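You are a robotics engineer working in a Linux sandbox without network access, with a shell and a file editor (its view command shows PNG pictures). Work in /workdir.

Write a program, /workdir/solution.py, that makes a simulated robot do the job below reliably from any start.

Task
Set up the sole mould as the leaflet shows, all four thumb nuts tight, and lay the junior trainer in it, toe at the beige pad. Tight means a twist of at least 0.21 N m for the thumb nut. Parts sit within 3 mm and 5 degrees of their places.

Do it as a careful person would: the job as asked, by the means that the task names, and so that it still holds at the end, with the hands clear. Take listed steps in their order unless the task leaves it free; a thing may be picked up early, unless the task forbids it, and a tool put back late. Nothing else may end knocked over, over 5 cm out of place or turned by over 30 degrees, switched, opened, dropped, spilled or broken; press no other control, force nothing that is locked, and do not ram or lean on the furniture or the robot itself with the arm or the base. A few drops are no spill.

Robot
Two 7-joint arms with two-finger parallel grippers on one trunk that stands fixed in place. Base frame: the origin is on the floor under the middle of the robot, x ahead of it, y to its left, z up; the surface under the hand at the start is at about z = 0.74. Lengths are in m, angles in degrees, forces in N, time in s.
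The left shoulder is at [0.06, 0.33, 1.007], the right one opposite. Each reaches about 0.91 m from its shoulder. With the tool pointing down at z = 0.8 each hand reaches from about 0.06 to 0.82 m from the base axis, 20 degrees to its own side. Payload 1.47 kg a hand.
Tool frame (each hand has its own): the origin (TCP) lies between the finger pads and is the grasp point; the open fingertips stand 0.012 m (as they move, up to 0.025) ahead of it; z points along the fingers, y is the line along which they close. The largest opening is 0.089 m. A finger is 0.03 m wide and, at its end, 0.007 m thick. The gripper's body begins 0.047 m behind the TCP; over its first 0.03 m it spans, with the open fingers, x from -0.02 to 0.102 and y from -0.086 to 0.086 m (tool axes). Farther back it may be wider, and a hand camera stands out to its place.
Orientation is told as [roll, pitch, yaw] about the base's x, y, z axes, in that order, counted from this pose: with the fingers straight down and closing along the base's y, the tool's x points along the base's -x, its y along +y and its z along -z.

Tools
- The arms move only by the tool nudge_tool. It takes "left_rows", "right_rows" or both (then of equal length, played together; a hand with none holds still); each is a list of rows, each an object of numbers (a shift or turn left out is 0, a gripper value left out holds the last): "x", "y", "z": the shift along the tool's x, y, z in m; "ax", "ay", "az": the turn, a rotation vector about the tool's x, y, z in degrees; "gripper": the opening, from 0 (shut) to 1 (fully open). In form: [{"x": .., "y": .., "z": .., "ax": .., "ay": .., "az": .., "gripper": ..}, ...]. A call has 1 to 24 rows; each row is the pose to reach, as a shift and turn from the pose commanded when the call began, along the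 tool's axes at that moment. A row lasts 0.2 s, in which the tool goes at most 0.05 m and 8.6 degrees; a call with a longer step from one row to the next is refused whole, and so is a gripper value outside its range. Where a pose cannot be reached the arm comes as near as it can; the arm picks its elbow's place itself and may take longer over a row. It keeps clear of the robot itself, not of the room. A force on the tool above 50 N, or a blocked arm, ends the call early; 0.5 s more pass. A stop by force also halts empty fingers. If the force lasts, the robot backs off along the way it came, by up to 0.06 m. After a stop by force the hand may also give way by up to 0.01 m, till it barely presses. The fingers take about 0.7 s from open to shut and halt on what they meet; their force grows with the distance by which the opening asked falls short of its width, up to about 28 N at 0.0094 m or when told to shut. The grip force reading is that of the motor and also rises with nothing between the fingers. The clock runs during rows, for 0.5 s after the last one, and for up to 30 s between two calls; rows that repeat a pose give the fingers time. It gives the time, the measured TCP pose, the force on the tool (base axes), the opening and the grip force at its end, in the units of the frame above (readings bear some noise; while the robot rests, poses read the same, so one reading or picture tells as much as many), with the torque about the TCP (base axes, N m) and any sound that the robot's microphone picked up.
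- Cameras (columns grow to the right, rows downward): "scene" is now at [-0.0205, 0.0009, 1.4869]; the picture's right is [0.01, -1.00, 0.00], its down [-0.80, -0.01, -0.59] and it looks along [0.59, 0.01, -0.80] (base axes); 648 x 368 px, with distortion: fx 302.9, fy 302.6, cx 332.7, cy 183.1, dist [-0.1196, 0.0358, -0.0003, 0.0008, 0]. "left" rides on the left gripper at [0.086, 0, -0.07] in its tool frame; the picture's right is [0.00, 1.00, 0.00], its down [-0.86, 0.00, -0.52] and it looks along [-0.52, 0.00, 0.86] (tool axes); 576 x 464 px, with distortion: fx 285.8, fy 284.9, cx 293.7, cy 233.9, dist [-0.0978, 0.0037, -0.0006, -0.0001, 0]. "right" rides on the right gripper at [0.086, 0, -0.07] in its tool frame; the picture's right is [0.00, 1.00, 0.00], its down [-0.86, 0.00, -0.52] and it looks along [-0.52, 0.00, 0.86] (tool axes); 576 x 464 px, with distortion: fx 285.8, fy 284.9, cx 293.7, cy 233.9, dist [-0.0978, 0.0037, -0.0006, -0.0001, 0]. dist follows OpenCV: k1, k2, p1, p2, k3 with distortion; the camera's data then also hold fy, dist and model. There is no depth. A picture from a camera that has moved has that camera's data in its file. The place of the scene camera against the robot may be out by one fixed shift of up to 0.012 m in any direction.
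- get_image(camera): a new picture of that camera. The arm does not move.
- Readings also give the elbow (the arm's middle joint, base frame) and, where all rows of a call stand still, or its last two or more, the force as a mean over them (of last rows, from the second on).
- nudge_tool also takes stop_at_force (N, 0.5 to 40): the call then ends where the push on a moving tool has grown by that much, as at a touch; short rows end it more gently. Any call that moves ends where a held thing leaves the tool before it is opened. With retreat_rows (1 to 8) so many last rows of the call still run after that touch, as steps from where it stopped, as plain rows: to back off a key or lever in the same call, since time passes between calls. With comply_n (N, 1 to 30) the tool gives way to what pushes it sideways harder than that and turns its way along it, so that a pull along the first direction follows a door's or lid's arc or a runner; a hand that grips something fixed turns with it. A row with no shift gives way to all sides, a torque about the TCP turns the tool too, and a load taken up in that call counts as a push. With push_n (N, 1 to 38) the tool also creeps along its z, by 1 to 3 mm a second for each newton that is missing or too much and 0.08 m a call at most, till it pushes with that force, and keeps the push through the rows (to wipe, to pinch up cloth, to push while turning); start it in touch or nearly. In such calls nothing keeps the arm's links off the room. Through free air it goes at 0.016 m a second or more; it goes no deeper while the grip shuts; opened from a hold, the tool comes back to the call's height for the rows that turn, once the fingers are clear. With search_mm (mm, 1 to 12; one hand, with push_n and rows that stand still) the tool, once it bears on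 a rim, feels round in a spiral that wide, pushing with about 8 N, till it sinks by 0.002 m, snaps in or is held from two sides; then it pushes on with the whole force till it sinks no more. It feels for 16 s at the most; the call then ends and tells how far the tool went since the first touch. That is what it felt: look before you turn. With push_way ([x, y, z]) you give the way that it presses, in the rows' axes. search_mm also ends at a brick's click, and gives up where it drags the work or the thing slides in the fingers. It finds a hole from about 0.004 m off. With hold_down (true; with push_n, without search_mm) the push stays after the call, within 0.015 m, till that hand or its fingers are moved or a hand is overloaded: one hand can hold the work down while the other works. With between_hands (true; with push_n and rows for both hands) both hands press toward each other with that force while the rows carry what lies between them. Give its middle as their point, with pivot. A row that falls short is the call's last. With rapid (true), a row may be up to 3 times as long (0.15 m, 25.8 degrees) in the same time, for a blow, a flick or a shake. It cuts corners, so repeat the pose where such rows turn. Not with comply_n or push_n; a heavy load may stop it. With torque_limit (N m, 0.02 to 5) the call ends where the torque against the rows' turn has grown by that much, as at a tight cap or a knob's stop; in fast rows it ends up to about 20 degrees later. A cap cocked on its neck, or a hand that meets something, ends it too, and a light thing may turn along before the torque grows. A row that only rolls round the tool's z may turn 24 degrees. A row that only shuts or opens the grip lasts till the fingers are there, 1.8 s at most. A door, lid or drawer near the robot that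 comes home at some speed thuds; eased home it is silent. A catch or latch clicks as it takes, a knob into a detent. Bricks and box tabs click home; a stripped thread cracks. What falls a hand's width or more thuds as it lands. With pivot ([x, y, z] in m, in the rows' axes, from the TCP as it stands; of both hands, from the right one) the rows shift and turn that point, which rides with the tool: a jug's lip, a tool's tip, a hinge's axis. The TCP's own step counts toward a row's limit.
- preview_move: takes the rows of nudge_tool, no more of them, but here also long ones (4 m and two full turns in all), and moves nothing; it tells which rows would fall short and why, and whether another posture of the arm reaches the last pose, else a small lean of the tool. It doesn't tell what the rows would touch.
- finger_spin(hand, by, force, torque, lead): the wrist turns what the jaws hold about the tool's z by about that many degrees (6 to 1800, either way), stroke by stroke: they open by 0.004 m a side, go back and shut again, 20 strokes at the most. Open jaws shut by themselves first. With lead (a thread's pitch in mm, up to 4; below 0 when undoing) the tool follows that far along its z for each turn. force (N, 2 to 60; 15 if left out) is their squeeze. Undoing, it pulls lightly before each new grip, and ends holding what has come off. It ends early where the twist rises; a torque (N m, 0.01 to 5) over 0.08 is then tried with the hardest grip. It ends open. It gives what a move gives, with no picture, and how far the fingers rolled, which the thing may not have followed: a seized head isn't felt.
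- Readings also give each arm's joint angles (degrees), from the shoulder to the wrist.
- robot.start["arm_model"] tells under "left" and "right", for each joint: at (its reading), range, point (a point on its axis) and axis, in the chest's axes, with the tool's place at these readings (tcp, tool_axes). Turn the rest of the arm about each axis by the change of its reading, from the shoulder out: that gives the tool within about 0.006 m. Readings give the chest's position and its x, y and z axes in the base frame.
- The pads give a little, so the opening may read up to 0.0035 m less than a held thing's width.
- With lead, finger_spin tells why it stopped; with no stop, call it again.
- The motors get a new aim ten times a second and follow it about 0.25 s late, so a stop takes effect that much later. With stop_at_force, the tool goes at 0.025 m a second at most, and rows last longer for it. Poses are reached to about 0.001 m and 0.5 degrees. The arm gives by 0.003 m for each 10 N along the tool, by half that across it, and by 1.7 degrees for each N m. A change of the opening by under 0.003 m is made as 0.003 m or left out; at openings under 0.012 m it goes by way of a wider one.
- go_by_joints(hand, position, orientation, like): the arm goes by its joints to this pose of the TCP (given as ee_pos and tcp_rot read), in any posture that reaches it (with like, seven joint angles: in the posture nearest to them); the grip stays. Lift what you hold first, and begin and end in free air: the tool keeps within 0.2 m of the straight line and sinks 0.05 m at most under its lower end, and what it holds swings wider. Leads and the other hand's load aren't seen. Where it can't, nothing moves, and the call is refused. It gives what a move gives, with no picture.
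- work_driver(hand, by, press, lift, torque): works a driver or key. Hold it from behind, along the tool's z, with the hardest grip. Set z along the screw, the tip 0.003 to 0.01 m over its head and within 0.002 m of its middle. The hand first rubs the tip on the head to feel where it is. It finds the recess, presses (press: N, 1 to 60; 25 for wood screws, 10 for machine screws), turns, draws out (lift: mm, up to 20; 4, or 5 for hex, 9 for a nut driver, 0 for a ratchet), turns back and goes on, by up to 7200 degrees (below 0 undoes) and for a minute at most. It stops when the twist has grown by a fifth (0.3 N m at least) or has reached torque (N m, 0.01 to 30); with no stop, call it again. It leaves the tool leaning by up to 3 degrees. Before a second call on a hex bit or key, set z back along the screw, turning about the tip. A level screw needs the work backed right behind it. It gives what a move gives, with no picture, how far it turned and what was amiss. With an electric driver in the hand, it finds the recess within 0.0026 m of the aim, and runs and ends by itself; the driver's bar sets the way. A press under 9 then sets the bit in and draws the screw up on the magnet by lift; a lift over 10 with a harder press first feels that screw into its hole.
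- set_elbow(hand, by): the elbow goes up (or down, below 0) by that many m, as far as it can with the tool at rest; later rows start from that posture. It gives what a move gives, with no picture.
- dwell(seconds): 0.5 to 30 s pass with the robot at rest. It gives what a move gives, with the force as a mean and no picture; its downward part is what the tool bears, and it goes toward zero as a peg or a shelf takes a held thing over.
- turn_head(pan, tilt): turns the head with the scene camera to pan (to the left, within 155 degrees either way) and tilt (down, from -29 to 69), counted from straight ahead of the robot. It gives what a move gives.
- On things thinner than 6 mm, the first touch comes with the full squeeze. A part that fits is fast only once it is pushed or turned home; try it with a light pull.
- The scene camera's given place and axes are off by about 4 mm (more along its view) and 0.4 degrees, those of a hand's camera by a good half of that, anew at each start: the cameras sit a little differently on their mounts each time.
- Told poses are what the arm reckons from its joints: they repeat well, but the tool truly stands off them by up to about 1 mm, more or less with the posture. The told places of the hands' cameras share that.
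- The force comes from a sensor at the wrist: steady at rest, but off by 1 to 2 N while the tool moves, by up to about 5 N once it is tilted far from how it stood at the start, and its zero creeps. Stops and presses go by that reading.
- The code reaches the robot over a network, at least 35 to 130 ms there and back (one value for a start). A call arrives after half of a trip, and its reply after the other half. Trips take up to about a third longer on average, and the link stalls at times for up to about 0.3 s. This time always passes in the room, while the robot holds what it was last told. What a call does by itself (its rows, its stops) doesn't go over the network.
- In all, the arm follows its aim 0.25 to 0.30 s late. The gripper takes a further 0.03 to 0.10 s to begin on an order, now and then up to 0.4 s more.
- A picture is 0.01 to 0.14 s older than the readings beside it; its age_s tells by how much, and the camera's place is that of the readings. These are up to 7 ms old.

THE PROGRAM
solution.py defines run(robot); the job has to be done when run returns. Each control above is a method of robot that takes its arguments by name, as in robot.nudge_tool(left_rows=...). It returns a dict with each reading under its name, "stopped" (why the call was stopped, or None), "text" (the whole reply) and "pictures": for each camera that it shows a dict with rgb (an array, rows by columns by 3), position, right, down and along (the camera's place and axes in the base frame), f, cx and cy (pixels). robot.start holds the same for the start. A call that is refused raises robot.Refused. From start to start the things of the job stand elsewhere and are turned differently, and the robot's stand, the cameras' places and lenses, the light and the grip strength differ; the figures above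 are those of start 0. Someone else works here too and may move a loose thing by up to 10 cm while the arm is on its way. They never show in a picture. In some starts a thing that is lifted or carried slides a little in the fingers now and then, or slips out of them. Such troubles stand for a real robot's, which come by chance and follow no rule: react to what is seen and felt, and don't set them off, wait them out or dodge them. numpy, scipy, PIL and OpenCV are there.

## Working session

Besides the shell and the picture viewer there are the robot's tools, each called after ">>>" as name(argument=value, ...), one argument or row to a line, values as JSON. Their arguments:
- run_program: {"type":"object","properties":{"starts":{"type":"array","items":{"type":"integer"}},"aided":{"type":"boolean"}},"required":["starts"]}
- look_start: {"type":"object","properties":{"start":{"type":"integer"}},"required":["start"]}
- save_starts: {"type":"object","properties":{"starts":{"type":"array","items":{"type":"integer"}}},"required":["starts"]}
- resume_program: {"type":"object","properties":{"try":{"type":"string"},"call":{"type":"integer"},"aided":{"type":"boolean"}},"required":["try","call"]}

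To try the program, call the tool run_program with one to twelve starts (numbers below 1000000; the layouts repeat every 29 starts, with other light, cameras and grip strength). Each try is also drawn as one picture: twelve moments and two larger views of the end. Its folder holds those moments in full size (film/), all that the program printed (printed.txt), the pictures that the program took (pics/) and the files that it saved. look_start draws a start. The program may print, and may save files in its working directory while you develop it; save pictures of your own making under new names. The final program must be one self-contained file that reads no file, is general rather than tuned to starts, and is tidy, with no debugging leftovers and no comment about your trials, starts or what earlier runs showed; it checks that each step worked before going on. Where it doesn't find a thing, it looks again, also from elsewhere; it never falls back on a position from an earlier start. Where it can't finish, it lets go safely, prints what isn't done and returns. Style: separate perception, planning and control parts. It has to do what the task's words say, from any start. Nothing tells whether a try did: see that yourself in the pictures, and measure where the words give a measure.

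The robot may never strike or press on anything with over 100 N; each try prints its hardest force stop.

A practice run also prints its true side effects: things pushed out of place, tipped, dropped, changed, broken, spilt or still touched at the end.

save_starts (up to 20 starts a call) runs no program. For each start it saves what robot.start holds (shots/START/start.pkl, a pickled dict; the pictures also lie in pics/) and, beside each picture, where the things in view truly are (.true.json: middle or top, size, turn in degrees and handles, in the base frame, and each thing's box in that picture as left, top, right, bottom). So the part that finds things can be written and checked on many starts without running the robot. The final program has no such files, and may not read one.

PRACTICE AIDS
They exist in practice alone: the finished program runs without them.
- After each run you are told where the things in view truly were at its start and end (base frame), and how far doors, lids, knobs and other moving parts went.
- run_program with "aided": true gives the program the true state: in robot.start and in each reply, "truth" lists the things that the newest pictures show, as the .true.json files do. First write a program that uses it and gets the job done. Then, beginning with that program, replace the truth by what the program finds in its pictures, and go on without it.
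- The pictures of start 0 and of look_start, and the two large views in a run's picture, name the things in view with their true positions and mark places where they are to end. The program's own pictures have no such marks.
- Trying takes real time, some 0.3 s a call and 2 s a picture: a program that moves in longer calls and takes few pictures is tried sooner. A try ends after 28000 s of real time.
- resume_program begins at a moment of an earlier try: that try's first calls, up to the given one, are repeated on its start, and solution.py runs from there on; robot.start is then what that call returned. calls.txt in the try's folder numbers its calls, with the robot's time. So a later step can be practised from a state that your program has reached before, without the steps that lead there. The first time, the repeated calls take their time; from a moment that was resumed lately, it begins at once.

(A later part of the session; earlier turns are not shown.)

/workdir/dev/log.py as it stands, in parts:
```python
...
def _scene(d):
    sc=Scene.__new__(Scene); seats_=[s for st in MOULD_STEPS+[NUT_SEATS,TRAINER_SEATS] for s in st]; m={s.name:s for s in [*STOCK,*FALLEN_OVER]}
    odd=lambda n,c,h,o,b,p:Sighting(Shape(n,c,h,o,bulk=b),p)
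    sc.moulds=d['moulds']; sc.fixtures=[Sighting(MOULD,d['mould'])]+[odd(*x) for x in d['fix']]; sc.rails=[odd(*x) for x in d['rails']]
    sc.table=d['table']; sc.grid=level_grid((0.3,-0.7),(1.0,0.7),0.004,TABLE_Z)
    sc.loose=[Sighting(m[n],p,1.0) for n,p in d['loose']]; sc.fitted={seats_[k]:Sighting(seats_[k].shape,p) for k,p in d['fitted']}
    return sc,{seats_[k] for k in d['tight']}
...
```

```bash
cd /workdir; ls runs/030_start213/pics runs/030_start213/film; cd runs/030_start213/pics; python3 -c "
import cv2,glob,numpy as np
l=cv2.imread(sorted(glob.glob('*_left.png'))[-1]); s=cv2.imread(sorted(glob.glob('*_scene.png'))[-1])
l=cv2.resize(l,None,fx=1.5,fy=1.5); s=cv2.resize(s[20:250,180:470],None,fx=3.0,fy=3.0)
h=max(l.shape[0],s.shape[0]); o=np.zeros((h,l.shape[1]+s.shape[1],3),np.uint8); o[:l.shape[0],:l.shape[1]]=l; o[:s.shape[0],l.shape[1]:]=s
cv2.imwrite('/workdir/tmp/a.png',o)"; cd /workdir/dev; cat parts/b_models.py
```

```text
runs/030_start213/film:
00_0s.png
01_23s.png
02_46s.png
03_77s.png
04_107s.png
05_135s.png
06_161s.png
07_203s.png
08_238s.png
09_298s.png
10_349s.png
11_393s.png

runs/030_start213/pics:
293_left.json
293_left.png
294_scene.json
294_scene.png
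# ======================================================================================
# Models: the parts, the mould and the gripper
# ======================================================================================


def circle(x, y, radius):
    angle = np.linspace(0, 2 * np.pi, 24, endpoint=False)
    return np.column_stack([x + radius * np.cos(angle), y + radius * np.sin(angle)])


def rounded(corners, radius):
    """A polygon with its corners rounded off."""
    corners, points = np.asarray(corners, float), []
    for before, corner, after in zip(np.roll(corners, 1, 0), corners, np.roll(corners, -1, 0)):
        start, end = corner + unit(before - corner) * radius, corner + unit(after - corner) * radius
        if unit(corner - before) @ unit(after - corner) > 0.9:
            points.append(corner)
        else:
            points += [start, 0.3 * (start + end) + 0.4 * corner, end]
    return np.array(points)


def oblong(x, y, width, length, radius=0.5):
    return rounded(np.array([(-1, -1), (1, -1), (1, 1), (-1, 1)]) * (width / 2, length / 2) + (x, y), radius)


def mirrored(half):
    """The closed outline of a symmetric shape, from its half at positive x."""
    half = np.asarray(half, float)
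    return np.vstack([half, half[half[:, 0] > 0][::-1] * (-1, 1)])


def quarter(radii):
    """A smooth quarter curve from +y to +x, given by its radii at even angles."""
    angle = np.linspace(0, np.pi / 2, 19)
    radius = CubicSpline(np.linspace(0, np.pi / 2, len(radii)), radii)(angle)
    return np.column_stack([radius * np.sin(angle), radius * np.cos(angle)])


def horseshoe(bay, back_x, side_y, mouth_x):
    """Outline of an end pad or a clamp plate, with its back toward +y."""
    half = np.vstack([quarter(bay) - (0, 45), [(mouth_x, -51), (58, -51), (58, side_y), (back_x, 51)]])
    return rounded(mirrored(half), 2.8)


def sole_outline():
    side = [(29.7, -70), (29.5, -55), (29.7, -40), (30.3, -25), (31.9, -10), (33.9, 5), (35.2, 20),
            (36.1, 35), (36.3, 50), (36.1, 60)]
    heel = quarter([24.5, 24.8, 25.5, 26.6, 27.9, 29.0, 29.7]) * (1, -1) - (0, 85)
    toe = quarter([38.7, 39.9, 39.9, 38.7, 37.2, 35.8, 34.9, 34.3, 34.5, 35.1])[::-1] + (0, 70)
    return mirrored(np.vstack([heel, side, toe]))


def oval(y, half_width, half_length, power=2.85):
    ring = circle(0, 0, 1)
    ring = np.vstack([ring, ring @ turn(UP * 7.5)[:2, :2].T])
    ring = ring[np.argsort(np.arctan2(ring[:, 1], ring[:, 0]))]
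    ring /= (np.abs(ring) ** power).sum(1, keepdims=True) ** (1 / power)
    return ring * (half_width, half_length) + (0, y)


def along_outline(outline, z, spacing, hole=False):
    """Evenly spaced rows of (point, tangent) round an outline, material to the left, from mm into metres."""
    if (cv2.contourArea(outline.astype(np.float32), oriented=True) < 0) != hole:
        outline = outline[::-1]
    closed = np.vstack([outline, outline[:1]])
    length = np.r_[0, np.cumsum(np.linalg.norm(np.diff(closed, axis=0), axis=1))]
    count = max(10, int(length[-1] / spacing))
    where = (np.arange(count) + 0.5) * length[-1] / count

    def point(distance):
        return np.column_stack([np.interp(distance % length[-1], length, closed[:, k]) for k in (0, 1)])

    tangent = unit(point(where + 0.6) - point(where - 0.6))
    return np.hstack([at_height(point(where), z) * MM, at_height(tangent, 0)])


def inside_outline(outline, holes, spacing, margin):
    """Grid points (mm) that lie at least the margin inside the outline and outside the holes."""
    def depth(polygon, point):
        return cv2.pointPolygonTest(polygon.astype(np.float32), point, True)

    xs, ys = (np.arange(-count, count + 1) * spacing for count in np.abs(outline).max(0) // spacing)
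    return np.array([point for point in itertools.product(xs.tolist(), ys.tolist())
                     if depth(outline, point) >= margin and all(depth(h, point) <= -margin for h in holes)])


@dataclass(frozen=True)
class Site:
    """Where the fingers may take a thing, in mm: they close on (x, y) along the heading."""
    x: float
    y: float
    heading: float
    span: float             # the material between them is no wider than this
    low: float              # their tips stay this far above the thing's underside
    handicap: float = 0.0
    least_lean: float = 0.0     # a lean smaller than this gives no sound hold


FAR = 50.0      # distances beyond this many mm are not told apart


@dataclass(eq=False)
class Shape:
    """A kind of thing, drawn in mm with the origin under its middle and +y toward the mould's toe."""
    name: str
    colour: str
    height: float
    outline: np.ndarray                         # of the top face
    holes: list = field(default_factory=list)
    marks: list = field(default_factory=list)   # further visible outlines, as (outline, z)
    bulk: list = None                           # what it fills, as (outline, top), if not a prism
    symmetry: int = 1                           # turns that leave it alike; 0 for a round thing
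    sites: list = field(default_factory=list)
    soft: bool = False                          # squashes in the grip
    tilts: bool = False                         # may rest askew on the rails
    swings: bool = False                        # hangs freely between the pads, so only balance keeps it level
    give: float = 1.0                           # the fingertips may bear this much on what is under it
    slack: float = 6.0                          # the fingers open by this much to be free of it
    leeway: float = 0.45                        # how far its edges may be from the drawing
    trial_turns: tuple = (0,)                   # fine marks need a fit from several turns
    righted: "Shape" = None                     # what a quarter turn makes of a thing that has fallen over
    righted_axes: tuple = None                  # the directions that are then +y and up

    def __post_init__(self):
        self.top = self.height * MM
        self.bulk = self.bulk or [(self.outline, self.height)]
        self.radius = np.linalg.norm(self.outline, axis=1).max() * MM
        self.extent = max(np.linalg.norm(outline, axis=1).max() for outline, _ in self.bulk) * MM
        spacing = np.clip(self.radius / MM / 22, 1.5, 5.0)
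        rims = [along_outline(self.outline, self.height, spacing)]
        rims += [along_outline(hole, self.height, spacing * 0.6, hole=True) for hole in self.holes]
        self.rim_count = len(rims[0])
        self.edges = np.vstack(rims + [along_outline(mark, z, spacing * 0.6) for mark, z in self.marks])
        self.foot = along_outline(self.bulk[0][0], 0, spacing)
        self.face = at_height(inside_outline(self.outline, self.holes, 1.8 * spacing, 2.0), self.height) * MM
        self.hull = np.vstack([self.foot[:, :3], self.face * (1, 1, 0), self.edges[:, :3]])
        self.middle = UP * max(top for _, top in self.bulk) / 2 * MM
        self.kind = self.righted.kind if self.righted else self

    @property
    def righting(self):
        """The frame of the righted shape in this one's."""
        ahead, up = self.righted_axes
        axes = np.column_stack([np.cross(ahead, up), ahead, up])
        return make_pose(self.middle, axes) @ make_pose(-self.righted.middle)

    def alike(self, pose):
        """All poses in which the thing looks as it does in this one."""
        count = self.symmetry or 24
        return [pose @ flat_pose(0, 0, 0, 360 * k / count) for k in range(count)]

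    def turned(self, pose, yaw):
        """The pose, turned about the middle of the top face."""
        middle = make_pose(self.face.mean(0))
        return pose @ middle @ flat_pose(0, 0, 0, yaw) @ inverse(middle)

    def edges_from(self, eye, aloft=False):
        """The edges for an eye in its own frame; a small thing in the air shows its lower rim too."""
        if not aloft or self.extent > 0.03:
            return self.edges.copy()
        facing = (unit(eye - self.foot[:, :3]) * np.cross(self.foot[:, 3:], UP)).sum(1)
        return np.vstack([self.edges, self.foot[facing > 0.25]])

    @cached_property
    def nearness(self):
        """For each top of the bulk, a map in mm of how much nearer than FAR its outlines are."""
        half, maps = int(self.extent / MM + FAR), {}
        for outline, top in self.bulk:
            outside = maps.setdefault(top, np.ones((2 * half + 1, 2 * half + 1), np.uint8))
            rims = [np.round((rim + half) * 16).astype(np.int32) for rim in [outline] + self.holes]
            cv2.fillPoly(outside, rims, 0, shift=4)
        return {top: np.maximum(FAR - cv2.distanceTransform(outside, cv2.DIST_L2, 5), 0)
                for top, outside in maps.items()}

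    def room(self, points):
        """How far (mm) points in its own frame are from it; room above it counts threefold."""
        local, room = points / MM, np.full(points.shape[:-1], FAR)
        for top, nearness in self.nearness.items():
            beside = FAR - sample(nearness, local[..., :2] + len(nearness) // 2)
            room = np.minimum(room, np.maximum(beside, 3 * (local[..., 2] - top)))
        return room


class Lasted(Shape):
    """A shoe, known by the pale last in it: where the last's side is in view, the collar bounds it."""

    def edges_from(self, eye, aloft=False):
        edges = self.edges.copy()
        rim = edges[:self.rim_count]
        side = (0.6 * np.cross(rim[:, 3:], UP) - 7 * UP) * MM
        facing = ((eye - rim[:, :3]) * np.cross(side, rim[:, 3:])).sum(1) > 0
        rim[facing, :3] += side[facing]
        return edges


class Rolled(Shape):
    """A nut on its side, with its head toward +y: its contours depend on where the eye is."""

    def __post_init__(self):
        super().__post_init__()
        head = along_outline(oblong(0, (9 + NUT_NECK) / 2, 2 * NUT_RADIUS, 9 - NUT_NECK), self.height, 1.5)
        self.edges, head = self.arched(self.edges), self.arched(head)
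        underside = head[head[:, 1] > 0.0089] * (1, 1, -1, 1, 1, -1) + (0, 0, 2 * self.top, 0, 0, 0)
        self.head_on = np.resize(np.vstack([head, underside]), self.edges.shape)

    @staticmethod
    def arched(edges):
        """Flat edges, with those across the axis bent up into half circles."""
        x, y, z, dx, dy, _ = edges.T
        radius = np.where(y > NUT_NECK * MM - 1e-4, NUT_RADIUS, HUB_RADIUS) * MM
        rise = np.sqrt(np.maximum(radius ** 2 - x ** 2, 0)) * (np.abs(dx) > 0.5)
        tangent = unit(np.column_stack([dx * rise, dy * (rise == 0), -dx * x * (rise > 0)]))
        return np.column_stack([x, y, z + rise, tangent])

    def edges_from(self, eye, aloft=False):
        middle, sight = UP * self.top, unit(eye - UP * self.top)
        edges = self.head_on if sight[1] > 0.5 else self.edges      # the head may hide the hub
        toward = turn((0, np.degrees(np.arctan2(sight[0], sight[2])), 0))
        return np.hstack([(edges[:, :3] - middle) @ toward.T + middle, edges[:, 3:] @ toward.T])


def horseshoe_sites(back, back_x, low, least_lean=0):
    """From the bay to the middle of the back, or to one of its corners."""
    corners = [(x * 0.7, 22.2, np.degrees(np.arctan2(96 * back, x)), 10) for x in (-back_x, back_x)]
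    return [Site(x, back * y, heading, 75, low, handicap, least_lean)
            for x, y, heading, handicap in [(0, 20, 90, 0)] + corners]


NUT_RADIUS, HUB_RADIUS, NUT_NECK = 13.75, 8.5, -3.0
HEEL_BAY = np.array([41.0, 41.05, 41.1, 41.15, 41.1, 40.8, 40.1, 39.1, 38.0, 37.4])
TOE_BAY = np.array([40.6, 41.6, 42.05, 41.7, 41.0, 40.3, 39.9, 39.9, 40.5, 41.7])
HEEL_HOLES = [circle(x, -27, 4.8) for x in (-30, 30)]
TOE_HOLES = [circle(x, 25, 4.8) for x in (-37, 37)]
KEYHOLE = mirrored([(0, -41.3), (3.6, -40.3), (6.3, -37.6), (7.2, -34), (6.3, -30.4), (4, -28), (4, -12)])
TRAINER_SOLE = mirrored([(0, -114), (18, -110), (31, -95), (33, -70), (33, -25), (39, 15), (41, 50),
                         (36, 80), (22, 104), (0, 114)])
EYELETS = [(-15.6, 21.7), (-17.5, 23), (-19.9, 23.9), (-22.2, 25), (-24.2, 25.5)]
TRAINER_MARKS = ([(circle(1, -71.8, 7.4), 101)]
                 + [(oblong(x, 12.3 * k - 8.7, 3.8, 10.2), 82 - 6 * k) for k, pair in enumerate(EYELETS) for x in pair]
                 + [(np.array([(x - 2.1, 46), (x + 2.1, 46), (tip, 68)]), 54)
                    for x, tip in ((-19.9, -21.5), (20.6, 20))])

SOLE_PAD = Shape("sole pad", "brown", 10, sole_outline(), [circle(0, y, 3.6) for y in (-75, 50)],
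                 sites=[Site(0, -42, 0, 80, 1.5), Site(0, -15, 0, 80, 1.5, 1), Site(0, 45, 0, 80, 1.5, 2)],
                 soft=True)
BLOCK = Shape("wall block", "steel", 24, oblong(0, 0, 22, 34, 2), [circle(0, 0, 3.4)], symmetry=2,
              sites=[Site(0, 0, 0, 40, 12), Site(0, 0, 90, 40, 12, 1),
                     Site(0, 9, 0, 40, 12, 12), Site(7, 0, 90, 40, 12, 14)])
COVER = Shape("slotted cover", "steel", 9, oblong(0, 0, 30, 172, 3),
              [circle(0, -75, 3.6), circle(0, 75, 3.6), oblong(0, 0, 13.8, 119.8, 5)], symmetry=2,
              sites=([Site(0, y, 0, 40, 1.5, abs(y) / 12) for y in (0, -20, 20, -40, 40)]
                     + [Site(0, 65, 0, 40, 1.5, 25)]
                     + [Site(11, y, 0, 16, 1.5, 26 + abs(y) / 12) for y in (0, -35, 35)]))      # a finger in the slot
SIDE_PAD = Shape("yellow side pad", "yellow", 50, oblong(0, 0, 18, 132, 4),
                 [circle(0, y, 3.6) for y in (-45, 45)], symmetry=2, soft=True,
                 sites=[Site(0, y, 0, 40, 35, abs(y) / 15) for y in (0, -20, 20, -40, 40)])
TOE_PAD = Shape("beige toe pad", "beige", 42, horseshoe(TOE_BAY, 47.3, 33, 42.7), TOE_HOLES,
                sites=horseshoe_sites(1, 47.3, 24), soft=True)
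HEEL_PAD = Shape("grey heel pad", "grey", 42, horseshoe(HEEL_BAY, 40, 21, 37.4) * (1, -1), HEEL_HOLES,
                 sites=horseshoe_sites(-1, 40, 24), soft=True)
TOE_PLATE = Shape("toe clamp plate", "steel", 6, horseshoe(TOE_BAY + 2, 47.3, 33, 44.7),
                  TOE_HOLES + [oblong(0, 26, 8.8, 28, 4.3)],
                  sites=horseshoe_sites(1, 47.3, -1.2, 20), tilts=True, give=3)
HEEL_PLATE = Shape("heel clamp plate", "steel", 6, horseshoe(HEEL_BAY + 2, 40, 21, 39.4) * (1, -1),
                   HEEL_HOLES + [KEYHOLE], sites=horseshoe_sites(-1, 40, -1.2, 20), tilts=True, give=3)
NUT = Shape("thumb nut", "brass", 18, circle(0, 0, NUT_RADIUS), [circle(0, 0, 4.15)], symmetry=0,
            sites=[Site(0, 0, 0, 40, 4)])
TRAINER = Lasted("junior trainer", "last", 100.3, oval(-57.8, 17.3, 37.4) + (0.6, 0), marks=TRAINER_MARKS,
                 bulk=[(TRAINER_SOLE, 52), (oval(-25, 29, 85), 72), (oval(-52, 23, 50) + (1.5, 0), 101)],
                 sites=[Site(0, y, 0, 60, 55, k / 4, 90) for k, y in enumerate((-21.5, -20.5, -22.5, -19.5, -24))],
                 soft=True, swings=True, slack=20, leeway=0.8, trial_turns=(0, 2, -2, 4, -4))
LEAFLET_SLOPE = 54.0

X, Y, Z = np.eye(3)
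BLOCK_ON_SIDE = Shape("wall block on its side", "steel", 22, oblong(0, 0, 24, 34), symmetry=2,
                      sites=[Site(0, 0, 90, 40, 2), Site(0, 0, 90, 40, 10, 1), Site(0, 0, 0, 40, 10),
                             Site(0, 11, 0, 40, 12, 12), Site(8, 0, 90, 40, 12, 14)],
                      righted=BLOCK, righted_axes=(Y, X))
BLOCK_ON_END = Shape("wall block on its end", "steel", 34, oblong(0, 0, 22, 24), symmetry=2,
                     sites=[Site(0, 0, 0, 40, 8), Site(0, 0, 0, 40, 20, 1), Site(0, 0, 90, 40, 20),
                            Site(0, 8, 0, 40, 24, 12), Site(7, 0, 90, 40, 24, 12)],
                     righted=BLOCK, righted_axes=(Z, Y))
PAD_ON_END = Shape("yellow side pad on its end", "yellow", 132, oblong(0, 0, 18, 50), symmetry=2, soft=True,
                   sites=[Site(0, 5, 0, 40, 100)], slack=10, righted=SIDE_PAD, righted_axes=(Z, Y))
PAD_ON_SIDE = Shape("yellow side pad on its side", "yellow", 18, oblong(0, 0, 50, 130), symmetry=2, soft=True,
                    sites=[Site(0, y, 0, 60, low, y / 20 + low - 2) for y in (0, 20, 40) for low in (2, 9)],
                    slack=10, leeway=1.2, righted=PAD_ON_END, righted_axes=(X, Y))
NUT_ON_SIDE = Rolled("thumb nut on its side", "brass", NUT_RADIUS,
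                     mirrored([(NUT_RADIUS, 9), (NUT_RADIUS, NUT_NECK), (HUB_RADIUS, NUT_NECK), (HUB_RADIUS, -9)]),
                     bulk=[(oblong(0, 0, 2 * NUT_RADIUS, 18), 2 * NUT_RADIUS)],
                     sites=[Site(0, 3, 0, 40, 1.5), Site(0, 3, 0, 40, 7, 1)], righted=NUT, righted_axes=(Z, Y))
NUT_ON_HEAD = Shape("thumb nut upside down", "brass", 12, NUT.outline, symmetry=0, bulk=NUT.bulk,
                    marks=[(NUT.holes[0], 18), (circle(0, 0, HUB_RADIUS), 18)], sites=[Site(0, 0, 0, 40, 1)],
                    give=3, righted=NUT_ON_SIDE, righted_axes=(-Z, Y))
NUT_LEANING = make_pose((0, 0.0066, 0.006), turn((47, 0, 0)))       # on the rims of its hub and its head
FALLEN_OVER = [BLOCK_ON_SIDE, BLOCK_ON_END, PAD_ON_SIDE, PAD_ON_END, NUT_ON_SIDE, NUT_ON_HEAD]

MOULD_FLOOR = 18
RACK_TOP = 28
STUDS = [(-37, 146), (37, 146), (-30, -148), (30, -148)]
PINS = ([(0, 50, 25.5), (0, -75, 25.5)]
        + [(x, y, 33.5) for x in (-54, 54) for y in (-45, 45)]
        + [(x, y, 52.5) for x in (-81, 81) for y in (-75, 75)])
STUD_TOP = 80.5
RACKS = [oblong(x, 0, 32.2, 130.4) for x in (-81, 81)]
POCKETS = [(x, y) for x in (-81, 81) for y in (42, 0, -42)]
BOLTS = [circle(x, y, 9.4) for x in (-88, 88) for y in (-162, 162)]
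MOULD = Shape("mould base", "dark", 16.5, oblong(0, 0, 209.7, 359.7),
              marks=([(rack, 26.5) for rack in RACKS] + [(bolt, 19.1) for bolt in BOLTS]
                     + [(oblong(x, y, 23.8, 36), 26.5) for x, y in POCKETS]
                     + [(circle(x, y, 1.8), z) for x, y, z in PINS]
                     + [(circle(x, y, 2.9), STUD_TOP) for x, y in STUDS]),
              bulk=([(oblong(0, 0, 210, 360), MOULD_FLOOR)] + [(rack, RACK_TOP) for rack in RACKS]
                    + [(bolt, 25) for bolt in BOLTS] + [(circle(x, y, 3), z) for x, y, z in PINS]
                    + [(circle(x, y, 4), STUD_TOP) for x, y in STUDS]))

NUT_DOWN = 65           # a tight nut's underside
THREAD_START = 73       # where a nut rests before it is turned
THREAD_PITCH = 1.25 * MM


@dataclass(eq=False)
class Seat:
    """Where a thing belongs in the mould's frame, and how far above that its guides begin."""
    shape: Shape
    pose: np.ndarray
    entry: float = 0.0


def seats(shape, places, z, guide_top):
    return [Seat(shape, flat_pose(x * MM, y * MM, z * MM), (guide_top - z) * MM) for x, y in places]


MOULD_STEPS = [
    seats(SOLE_PAD, [(0, 0)], MOULD_FLOOR, 26),
    seats(BLOCK, POCKETS, MOULD_FLOOR, RACK_TOP),
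    seats(COVER, [(-81, 0), (81, 0)], 42, 53),
    seats(SIDE_PAD, [(-54, 0), (54, 0)], MOULD_FLOOR, 34),
    seats(TOE_PAD, [(0, 121)], MOULD_FLOOR, STUD_TOP), seats(HEEL_PAD, [(0, -121)], MOULD_FLOOR, STUD_TOP),
    seats(TOE_PLATE, [(0, 121)], 60, STUD_TOP), seats(HEEL_PLATE, [(0, -121)], 59.5, STUD_TOP),
]
NUT_SEATS = seats(NUT, STUDS, THREAD_START, STUD_TOP)
TRAINER_SEATS = seats(TRAINER, [(0, 0)], 28, 68)
ALL_SEATS = [*itertools.chain(*MOULD_STEPS), *NUT_SEATS, *TRAINER_SEATS]
STOCK = {SOLE_PAD: 1, SIDE_PAD: 2, NUT: 4, TRAINER: 1, TOE_PAD: 1, HEEL_PAD: 1,
         TOE_PLATE: 1, HEEL_PLATE: 1, COVER: 2, BLOCK: 6}

FULL_OPENING = 0.0887
CAMERA_PLACE = np.array([0.086, 0.0, -0.07])
CAMERA_PITCH = 31.0


def fingertip(opening):
    """How far the fingertips stand ahead of the TCP; they swing forward as they close."""
    return np.interp(opening / MM, [0, 8, 22, 36, 53.3, 70.7, 88.7],
                     [24.6, 25.2, 25.3, 24.7, 22.5, 18.5, 12.5]) * MM


def finger_boxes(opening):
    """Both fingers and their links as (low corner, high corner) in the tool frame."""
    inner, tip = opening / MM / 2, fingertip(opening) / MM
    boxes = np.array([[(-15, inner, tip - 18), (15, inner + 7, tip)],
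                      [(-15, inner, tip - 39), (15, inner + 12, tip - 18)],
                      [(-16, inner - 2, tip - 56), (16, inner + 16, tip - 38)],
                      [(-14, inner, -60), (14, inner + 30, tip - 52)],
                      [(-14, inner + 25, -80), (14, 53.5 + 0.75 * inner, tip - 62)]]) * MM
    return np.vstack([boxes, np.sort(boxes * (1, -1, 1), axis=1)])


BODY_BOXES = np.array([[(-20, -55, -77), (38, 55, -50)],
                       [(-42, -60, -160), (42, 60, -72)],
                       [(62, -25, -120), (102, 25, -47)],
                       [(-55, -55, -290), (55, 55, -160)]]) * MM


@cache
def skin(opening_mm):
    """Points all over the fingers at this opening, or over the gripper's body if it is None."""
    boxes, spacing = (BODY_BOXES, 9 * MM) if opening_mm is None else (finger_boxes(opening_mm * MM), 4 * MM)
    points = []
    for low, high in boxes:
        grid = np.stack(np.meshgrid(*(np.linspace(a, b, int((b - a) / spacing) + 2) for a, b in zip(low, high))), -1)
        points.append(grid[((grid == low) | (grid == high)).any(-1)])
    return np.vstack(points)


def gripper_points(opening):
    return np.vstack([skin(round(min(opening, FULL_OPENING) / MM)), skin(None)])
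```

View /workdir/tmp/a.png

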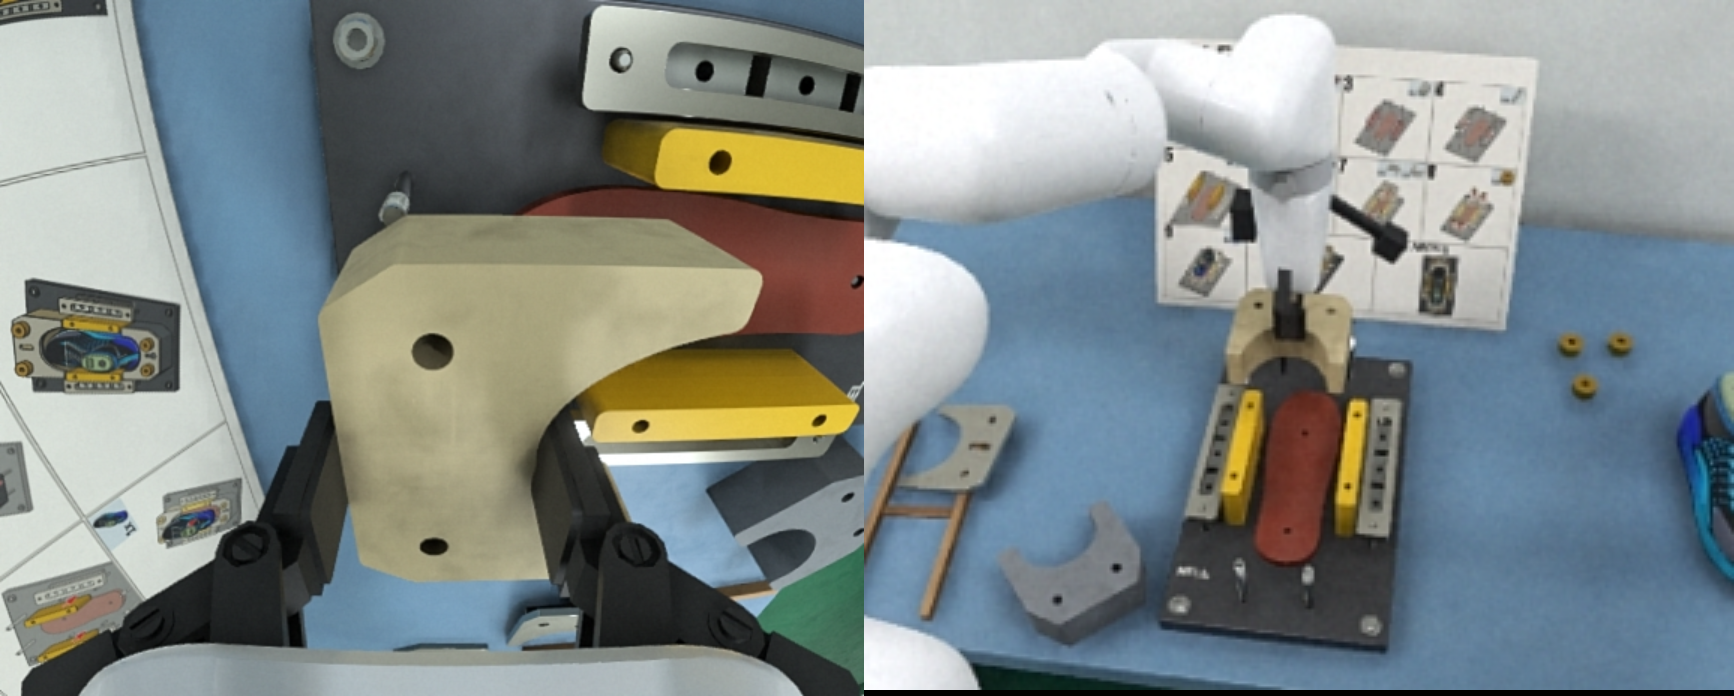

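```bash
cd /workdir/dev; sed -n 1,340p parts/c_perception.py
```

```text
# ======================================================================================
# Perception
# ======================================================================================

# Colours as ranges of (warmth, greenness, brightness): log ratios against the table's colour.
COLOURS = {
    "brown": ((0.95, 1.8), (-0.5, -0.17), (-1.6, -0.2)),
    "steel": ((0.25, 0.66), (-0.07, 0.07), (-0.5, 1.0)),
    "grey": ((0.24, 0.5), (-0.1, 0.04), (-0.55, 0.3)),
    "beige": ((0.58, 0.95), (-0.03, 0.13), (-0.15, 0.8)),
    "yellow": ((1.1, 3.2), (0.22, 1.2), (0.02, 0.8)),
    "brass": ((0.8, 3.2), (0.12, 1.2), (-0.85, 0.8)),
    "last": ((0.3, 0.72), (0.04, 0.2), (-0.05, 0.9)),
    "shaded last": ((0.3, 0.72), (0.04, 0.22), (-1.0, 0.9)),
    "dark": ((0.17, 0.6), (-0.14, 0.05), (-1.7, -0.25)),
    "wood": ((0.62, 1.2), (-0.11, 0.04), (-0.7, 0.15)),
    "paper": ((0.25, 0.62), (-0.08, 0.08), (-0.05, 1.0)),
    "table": ((-0.2, 0.15), (-0.08, 0.08), (-0.8, 0.4)),
}
GLOSSY = ("steel", "brass", "last", "shaded last", "beige", "paper")


class View:
    """One picture of a hand camera, with the camera's pose and what the gripper hides."""

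    def __init__(self, picture, opening, mount=np.eye(4), table_colour=None):
        axes = np.column_stack([picture[name] for name in ("right", "down", "along")])
        self.told = make_pose(picture["position"], Rotation.from_matrix(axes).as_matrix())
        self.pose = self.told @ mount
        self.focal = np.array([picture["f"], picture.get("fy", picture["f"])])
        self.centre = np.array([picture["cx"], picture["cy"]])
        self.distortion = np.array(picture.get("dist", np.zeros(5)), float)
        self.image = cv2.GaussianBlur(np.asarray(picture["rgb"], np.float32), (0, 0), 0.6)
        self.grain = np.median(np.linalg.norm(np.diff(self.image[::4], axis=1), axis=2))
        self.free = self._not_gripper(opening)
        self.table_colour = self._table_colour() if table_colour is None else table_colour
        red, green, blue = cv2.split(np.log((cv2.GaussianBlur(self.image, (0, 0), 0.6) + 1) / self.table_colour))
        self.tone = np.dstack([red - blue, green - (red + blue) / 2, green])
        self.masks = {}

    def _not_gripper(self, opening):
        lens = make_pose(CAMERA_PLACE, turn((0, -CAMERA_PITCH, 0)) @ turn((0, 0, 90)))
        hidden = np.zeros(self.image.shape[:2], np.uint8)
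        for box in finger_boxes(opening):
            corners = apply(inverse(lens), list(itertools.product(*box.T)))
            corners[:, 2] = np.maximum(corners[:, 2], np.linalg.norm(corners[:, :2], axis=1) / 1.55)
            cv2.fillConvexPoly(hidden, cv2.convexHull(self._pixels(corners).round().astype(np.int32)), 1)
        hidden[int(self.centre[1] + 0.665 * self.focal[1]):] = 1
        hidden[0] = hidden[:, 0] = hidden[:, -1] = 1
        return 1 - cv2.dilate(hidden, np.ones((11, 11), np.uint8))

    def _table_colour(self):
        red, green, blue = cv2.split(self.image + 1)
        table = (self.free > 0) & (blue > 1.15 * red) & (blue < 1.8 * red) & (blue > 1.03 * green) & (green > 60)
        return np.median(self.image[table if table.sum() > 500 else self.free > 0] + 1, axis=0)

    def _pixels(self, local):
        depth = np.maximum(local[..., 2], 1e-4)
        x, y = local[..., 0] / depth, local[..., 1] / depth
        k1, k2, p1, p2, k3 = self.distortion
        r2 = x * x + y * y
        gain = 1 + r2 * (k1 + r2 * (k2 + r2 * k3))
        bent = np.stack([x * gain + 2 * p1 * x * y + p2 * (r2 + 2 * x * x),
                         y * gain + p1 * (r2 + 2 * y * y) + 2 * p2 * x * y], -1)
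        return np.where((r2 < 2.6)[..., None], bent * self.focal + self.centre, -99.0)

    def project(self, points):
        return self._pixels((points - self.pose[:3, 3]) @ self.pose[:3, :3])

    def shows(self, points):
        return sample(self.free, self.project(points), cv2.INTER_NEAREST) > 0

    def mask(self, colour):
        if colour not in self.masks:
            inside = cv2.inRange(self.tone, *np.array(COLOURS[colour]).T.copy())
            if colour in GLOSSY:
                inside |= cv2.inRange(self.image, (225, 225, 225), (256, 256, 256))
            self.masks[colour] = (inside & self.free).astype(np.float32)
        return self.masks[colour]

    def share(self, colour, points):
        """The share of the points in view that have this colour."""
        return sample(self.mask(colour), self.project(points)).sum() / max(self.shows(points).sum(), 1)

    def match_edges(self, points, tangents, reach):
        """For each model point, the picture's edge across it: (found, normal, offset in pixels)."""
        pixels = self.project(points)
        along = unit(self.project(points + 1e-4 * tangents) - pixels)
        normal = along[:, ::-1] * (1, -1)
        steps = np.arange(-reach - 1, reach + 1.01, 0.25)
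        across = pixels[:, None] + normal[:, None] * steps[:, None]
        profile = sum(sample(self.image, across + k * along[:, None], cv2.INTER_CUBIC) for k in (-1, 0, 1)) / 3
        slope = np.linalg.norm(profile[:, 4:] - profile[:, :-4], axis=2)
        before, here, after, steps = slope[:, :-2], slope[:, 1:-1], slope[:, 2:], steps[3:-3]
        merit = np.minimum(here, 25) * np.exp(-0.85 * (steps / reach) ** 2) * ((here >= before) & (here > after))
        best = np.arange(len(points)), merit.argmax(1)
        bend = np.minimum(before[best] - 2 * here[best] + after[best], -1e-6)
        offset = steps[best[1]] + np.clip(0.125 * (before[best] - after[best]) / bend, -0.25, 0.25)
        return self.shows(points) & (merit[best] > 0) & (here[best] > 1.5 + 2.3 * self.grain), normal, offset

    def edge_equations(self, edges, pose, reach):
        """Which model points are matched, where they are, how their offsets follow them, offsets and weights."""
        points = apply(pose, edges[:, :3])
        found, normal, offset = self.match_edges(points, edges[:, 3:] @ pose[:3, :3].T, reach)
        points, normal, offset = points[found], normal[found], offset[found]
        pixels = self.project(points)
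        slopes = np.column_stack([((self.project(points + step) - pixels) * normal).sum(1) / 1e-5
                                  for step in np.eye(3) * 1e-5])
        weight = (np.abs(slopes).max(1, initial=0) < 1e5) / np.sqrt(1 + (4 * offset / reach) ** 2) / (0.6 * reach)
        return found, points, slopes, offset, weight


@dataclass(eq=False)
class Sighting:
    """A thing, its pose, and how well the pictures bear that out."""
    shape: Shape
    pose: np.ndarray
    support: float = 0.0      # share of its visible edges that the picture has
    shown: float = 0.0        # share of its edges that is in view
    warp: tuple = (0, 0)

    @property
    def place(self):
        return self.pose[:3, 3]

    @property
    def amiss(self):
        """Whether it has fallen over or lies on something."""
        return bool(self.shape.righted) or self.place[2] > TABLE_Z + (0.025 if self.shape.tilts else 0.015)

    def room(self, points):
        return self.shape.room(apply(inverse(self.pose), points))


def motion_rows(points, slopes, frame):
    """How edge offsets follow a shift (mm) and turn (degrees) of the points in the given frame."""
    local, slopes = apply(inverse(frame), points), slopes @ frame[:3, :3]
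    return np.hstack([slopes * MM, np.cross(local, slopes) * np.radians(1)])


def motion_pose(motion):
    return make_pose(motion[:3] * MM, turn(motion[3:]))


@dataclass
class Hold:
    """The pose of the pads on a held thing, and by how many per cent they squash it."""
    pads: np.ndarray
    squash: float


def seen_edges(shape, pose, view, warp=(0, 0), pads=None):
    """The shape's edges for this view, and how they move with each part of the warp.

    The warp's first part (mm) swells the outlines, as bevels and glare do; its second (per cent)
    squashes the thing toward the middle between the pads, whose pose is given in its own frame.
    """
    edges = shape.edges_from(apply(inverse(pose), view.pose[:3, 3]), aloft=pads is not None)
    fields = np.zeros((2, len(edges), 3))
    if shape is not MOULD:
        fields[0] = np.cross(edges[:, 3:], UP) * MM
    if pads is not None and shape.soft:
        fields[1] = -0.01 * np.outer((edges[:, :3] - pads[:3, 3]) @ pads[:3, 1], pads[:3, 1])
    edges[:, :3] += np.tensordot(warp, fields, 1)
    return edges, fields


def fit_edges(shape, pose, views, spread, start, reaches, hold):
    frame = pose @ make_pose(UP * shape.top) if hold is None else hold.pads
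    local, spread = inverse(frame) @ pose, np.r_[spread, 0.25, 2.0]
    pads = None if hold is None else inverse(local)
    likely = np.r_[np.zeros(7), hold.squash if hold else 0.0]
    motion = likely + np.r_[start, 0, 0]
    for reach in reaches:
        moved = frame @ motion_pose(motion[:6])
        pose = moved @ local
        rows, targets = [np.diag(1 / spread)], [(likely - motion) / spread]
        for view in views:
            edges, fields = seen_edges(shape, pose, view, motion[6:], pads)
            found, points, slopes, offset, weight = view.edge_equations(edges, pose, reach)
            warping = (fields[:, found] * (slopes @ pose[:3, :3])).sum(2).T
            moving = motion_rows(points, slopes, make_pose(moved[:3, 3], frame[:3, :3]))
            rows.append(np.hstack([moving, warping]) * weight[:, None])
            targets.append(offset * weight)
        motion += np.linalg.lstsq(np.vstack(rows), np.concatenate(targets), rcond=None)[0]
        motion[6] = np.clip(motion[6], -0.5, 0.3)
    return judge(shape, frame @ motion_pose(motion[:6]) @ local, views, motion[6:], pads)


def fit_pose(shape, pose, views, spread, start=np.zeros(6), reaches=(5, 4, 3, 2, 1.5, 1.5), hold=None):
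    """Moves a pose until the shape's edges lie on those of the pictures.

    The spread says how far it may go (mm, then degrees) along and about its own axes, or for a
    held thing those of the pads.
    """
    return best_fit(fit_edges(shape, shape.turned(pose, yaw), views, spread, start, reaches, hold)
                    for yaw in shape.trial_turns)


def judge(shape, pose, views, warp=(0, 0), pads=None):
    """How well the edges of the pictures bear out the shape at this pose."""
    rim = np.arange(len(shape.edges)) < shape.rim_count
    hits, seen, shown = np.zeros(len(rim)), np.zeros(len(rim)), 0.0
    for view in views:
        edges = seen_edges(shape, pose, view, warp, pads)[0][:len(rim)]
        points = apply(pose, edges[:, :3])
        found, _, offset = view.match_edges(points, edges[:, 3:] @ pose[:3, :3].T, 2.5)
        leeway = np.maximum(0.8, shape.leeway * MM * view.focal[0] / np.linalg.norm(points - view.pose[:3, 3], axis=1))
        hits += found & (np.abs(offset) < leeway)
        seen += view.shows(points)
        shown = max(shown, view.shows(points).mean())
    support = hits[rim].sum() / max(seen[rim].sum(), 1)
    if seen[~rim].sum() >= 5:
        support = 0.6 * support + 0.4 * hits[~rim].sum() / seen[~rim].sum()
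    return Sighting(shape, pose, support, shown, warp)


def level_grid(low, high, cell, z):
    xs, ys = (np.arange(low[k], high[k], cell) for k in (0, 1))
    return np.dstack(np.meshgrid(xs, ys) + (np.full((len(ys), len(xs)), z),))


class Overhead:
    """A picture redrawn as seen from above on a level plane, as colour and edge-direction layers."""

    def __init__(self, view, colour, z, low, high, cell):
        self.low, self.cell = np.asarray(low, float), cell
        counts = np.ceil((np.asarray(high) - low) / cell).astype(int)
        corner = self.low - cell / 4
        pixels = view.project(level_grid(corner, corner + (counts - 0.25) * cell, cell / 2, z))
        image = cv2.GaussianBlur(sample(view.image, pixels), (0, 0), 0.8)
        free = sample(view.free, pixels, cv2.INTER_NEAREST).astype(np.float32)
        dx, dy = (cv2.Sobel(image, cv2.CV_32F, *order) / 8 for order in ((1, 0), (0, 1)))
        strength = (dx * dx + dy * dy).sum(2) + 40
        inner = cv2.erode(free, np.ones((7, 7), np.uint8))
        layers = np.dstack([sample(view.mask(colour), pixels) + 0.25 * (1 - free),
                            inner * (dx * dx - dy * dy).sum(2) / strength,
                            inner * (2 * dx * dy).sum(2) / strength])
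        self.layers = cv2.GaussianBlur(cv2.resize(layers, tuple(counts), interpolation=cv2.INTER_AREA), (0, 0), 0.7)

    def template(self, shape, yaw):
        half = int(shape.radius / self.cell) + 4
        rotation = turn(UP * yaw)[:2, :2]
        face = np.zeros((2 * half + 1, 2 * half + 1), np.uint8)
        cv2.fillPoly(face, [np.round((rim @ rotation.T * MM / self.cell + half) * 16).astype(np.int32)
                            for rim in [shape.outline] + shape.holes], 1, shift=4)
        around = cv2.dilate(face, np.ones((5, 5), np.uint8)) - face
        template = np.zeros(face.shape + (3,), np.float32)
        template[..., 0] = face / face.sum() - 0.7 * around / around.sum()
        edges = shape.edges[np.abs(shape.edges[:, 2] - shape.top) < 0.011]
        columns, rows = np.round(edges[:, :2] @ rotation.T / self.cell + half).astype(int).T
        angle = 2 * (np.arctan2(edges[:, 4], edges[:, 3]) + np.radians(yaw + 90))
        np.add.at(template[..., 1], (rows, columns), np.cos(angle) / len(edges))
        np.add.at(template[..., 2], (rows, columns), np.sin(angle) / len(edges))
        return template

    def best_places(self, shape, count):
        """The best matches of the shape's top face, as (score, x, y, yaw)."""
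        span = 360 / shape.symmetry if shape.symmetry else 1
        yaws = np.linspace(0, span, int(span / np.degrees(2.2 * self.cell / shape.radius)) + 1, endpoint=False)
        score, angle = np.full(self.layers.shape[:2], -1.0, np.float32), np.zeros(self.layers.shape[:2])
        for yaw in yaws:
            template = self.template(shape, yaw)
            padded = cv2.copyMakeBorder(self.layers, *[len(template) // 2] * 4, cv2.BORDER_CONSTANT)
            match = cv2.matchTemplate(padded, template, cv2.TM_CCORR)
            angle[match > score] = yaw
            score = np.maximum(score, match)
        places = []
        while len(places) < count and score.max() > 0.65:
            row, column = np.unravel_index(score.argmax(), score.shape)
            places.append((score.max(), *(self.low + np.array([column, row]) * self.cell), angle[row, column]))
            cv2.circle(score, (int(column), int(row)), int(0.014 / self.cell), -1.0, -1)
        return places


ON_TABLE = (20, 20, 0.4, 0.3, 0.3, 20)
ON_RAILS = (20, 20, 12, 12, 12, 20)
ASKEW = (8, 8, 8, 8, 8, 8)
FLOORS = (0.004, 0.021, 0.037, 0.053, 0.069)      # above the table; a thing may fall on the mould or on other parts
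FAIR_SUPPORT = 0.55
GOOD_SUPPORT = 0.7
SURE_SUPPORT = 0.9
SEAT_PLAY = 0.0045      # no part of a seated thing seems farther than this from its place
WIDE_REACHES = (9, 7, 5, 4, 3, 2, 1.5, 1.5)


def best_fit(fits):
    """The first of the fits that is sure, or else the best of them."""
    tried = []
    for fit in fits:
        tried.append(fit)
        if fit.support > SURE_SUPPORT:
            break
    return max(tried, key=lambda fit: fit.support)


def settle(shape, pose, views):
    """Fits a thing that lies about at this pose; a shoe both ways round, a nut leaning and a plate askew as well."""
    if isinstance(shape, Lasted):
        return best_fit(fit_pose(shape, shape.turned(pose, way + yaw), views, ON_TABLE, reaches=WIDE_REACHES)
                        for yaw in (0, 8, -8) for way in (0, 180))
    if shape is NUT and len(views) > 1:
        ways = [(pose, ON_TABLE)] + [(pose @ flat_pose(0, 0, 0, yaw) @ NUT_LEANING, ASKEW) for yaw in range(0, 360, 30)]
        return best_fit(fit_pose(shape, way, views, spread) for way, spread in ways)
    if not shape.tilts:
        return fit_pose(shape, pose, views, ON_TABLE)
    starts = [(0, 0, 0, 0, 0, 0), (0, 0, -12, 0, 0, 0)]
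    starts += [(0, 0, 0, x, y, 0) for x, y in ((9, 0), (-9, 0), (0, 9), (0, -9))]
    eye, middle = views[0].pose[:3, 3], apply(pose, UP * shape.top)
    sightings = []
    for start in starts:
        along_ray = (middle - eye) / (middle - eye)[2] * start[2]
        start = np.r_[along_ray @ pose[:3, :3], start[3:]]
        sightings.append(fit_pose(shape, pose, views, ON_RAILS, start=start, reaches=WIDE_REACHES))
    return max(sightings, key=lambda sighting: sighting.support)


def patches(shape, view, floor, near, within, known):
    """Boxes round patches of the shape's colour, at the level of its top, that no known thing accounts for."""
    cell = 0.004
    grid = level_grid(near - within - shape.radius, near + within + shape.radius, cell, floor + shape.top)
    coloured = sample(view.mask(shape.colour), view.project(grid)) > 0.5
    for thing in known:
        coloured[coloured] = thing.room(grid[coloured] - UP * (shape.top + 0.012 * shape.tilts)) > 0
    labels = cv2.connectedComponents(cv2.dilate(coloured.astype(np.uint8), np.ones((3, 3), np.uint8)))[1]
    least = 0.3 * cv2.contourArea(shape.outline.astype(np.float32)) * (MM / cell) ** 2
    margin = 0.012 + np.linalg.norm(shape.face[:, :2].mean(0))
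    for label in np.nonzero(np.bincount(labels[coloured]) > least)[0]:
        places = grid[coloured & (labels == label), :2]
        yield places.min(0) - margin, places.max(0) + margin


def likely_poses(shape, view, count, near, within, floor, known):
    """Level poses on the floor, or for a plate on rails, in which the shape matches the picture best."""
    floor = floor + 0.012 * shape.tilts
    cell = np.clip(shape.radius / 32, 0.0012, 0.004)
    places = []
    for low, high in patches(shape, view, floor, near[:2], within, known):
        places += Overhead(view, shape.colour, floor + shape.top, low, high, cell).best_places(shape, count + 1)
    return [flat_pose(x, y, floor, yaw) for _, x, y, yaw in sorted(places, reverse=True)[:count + 2]]
```

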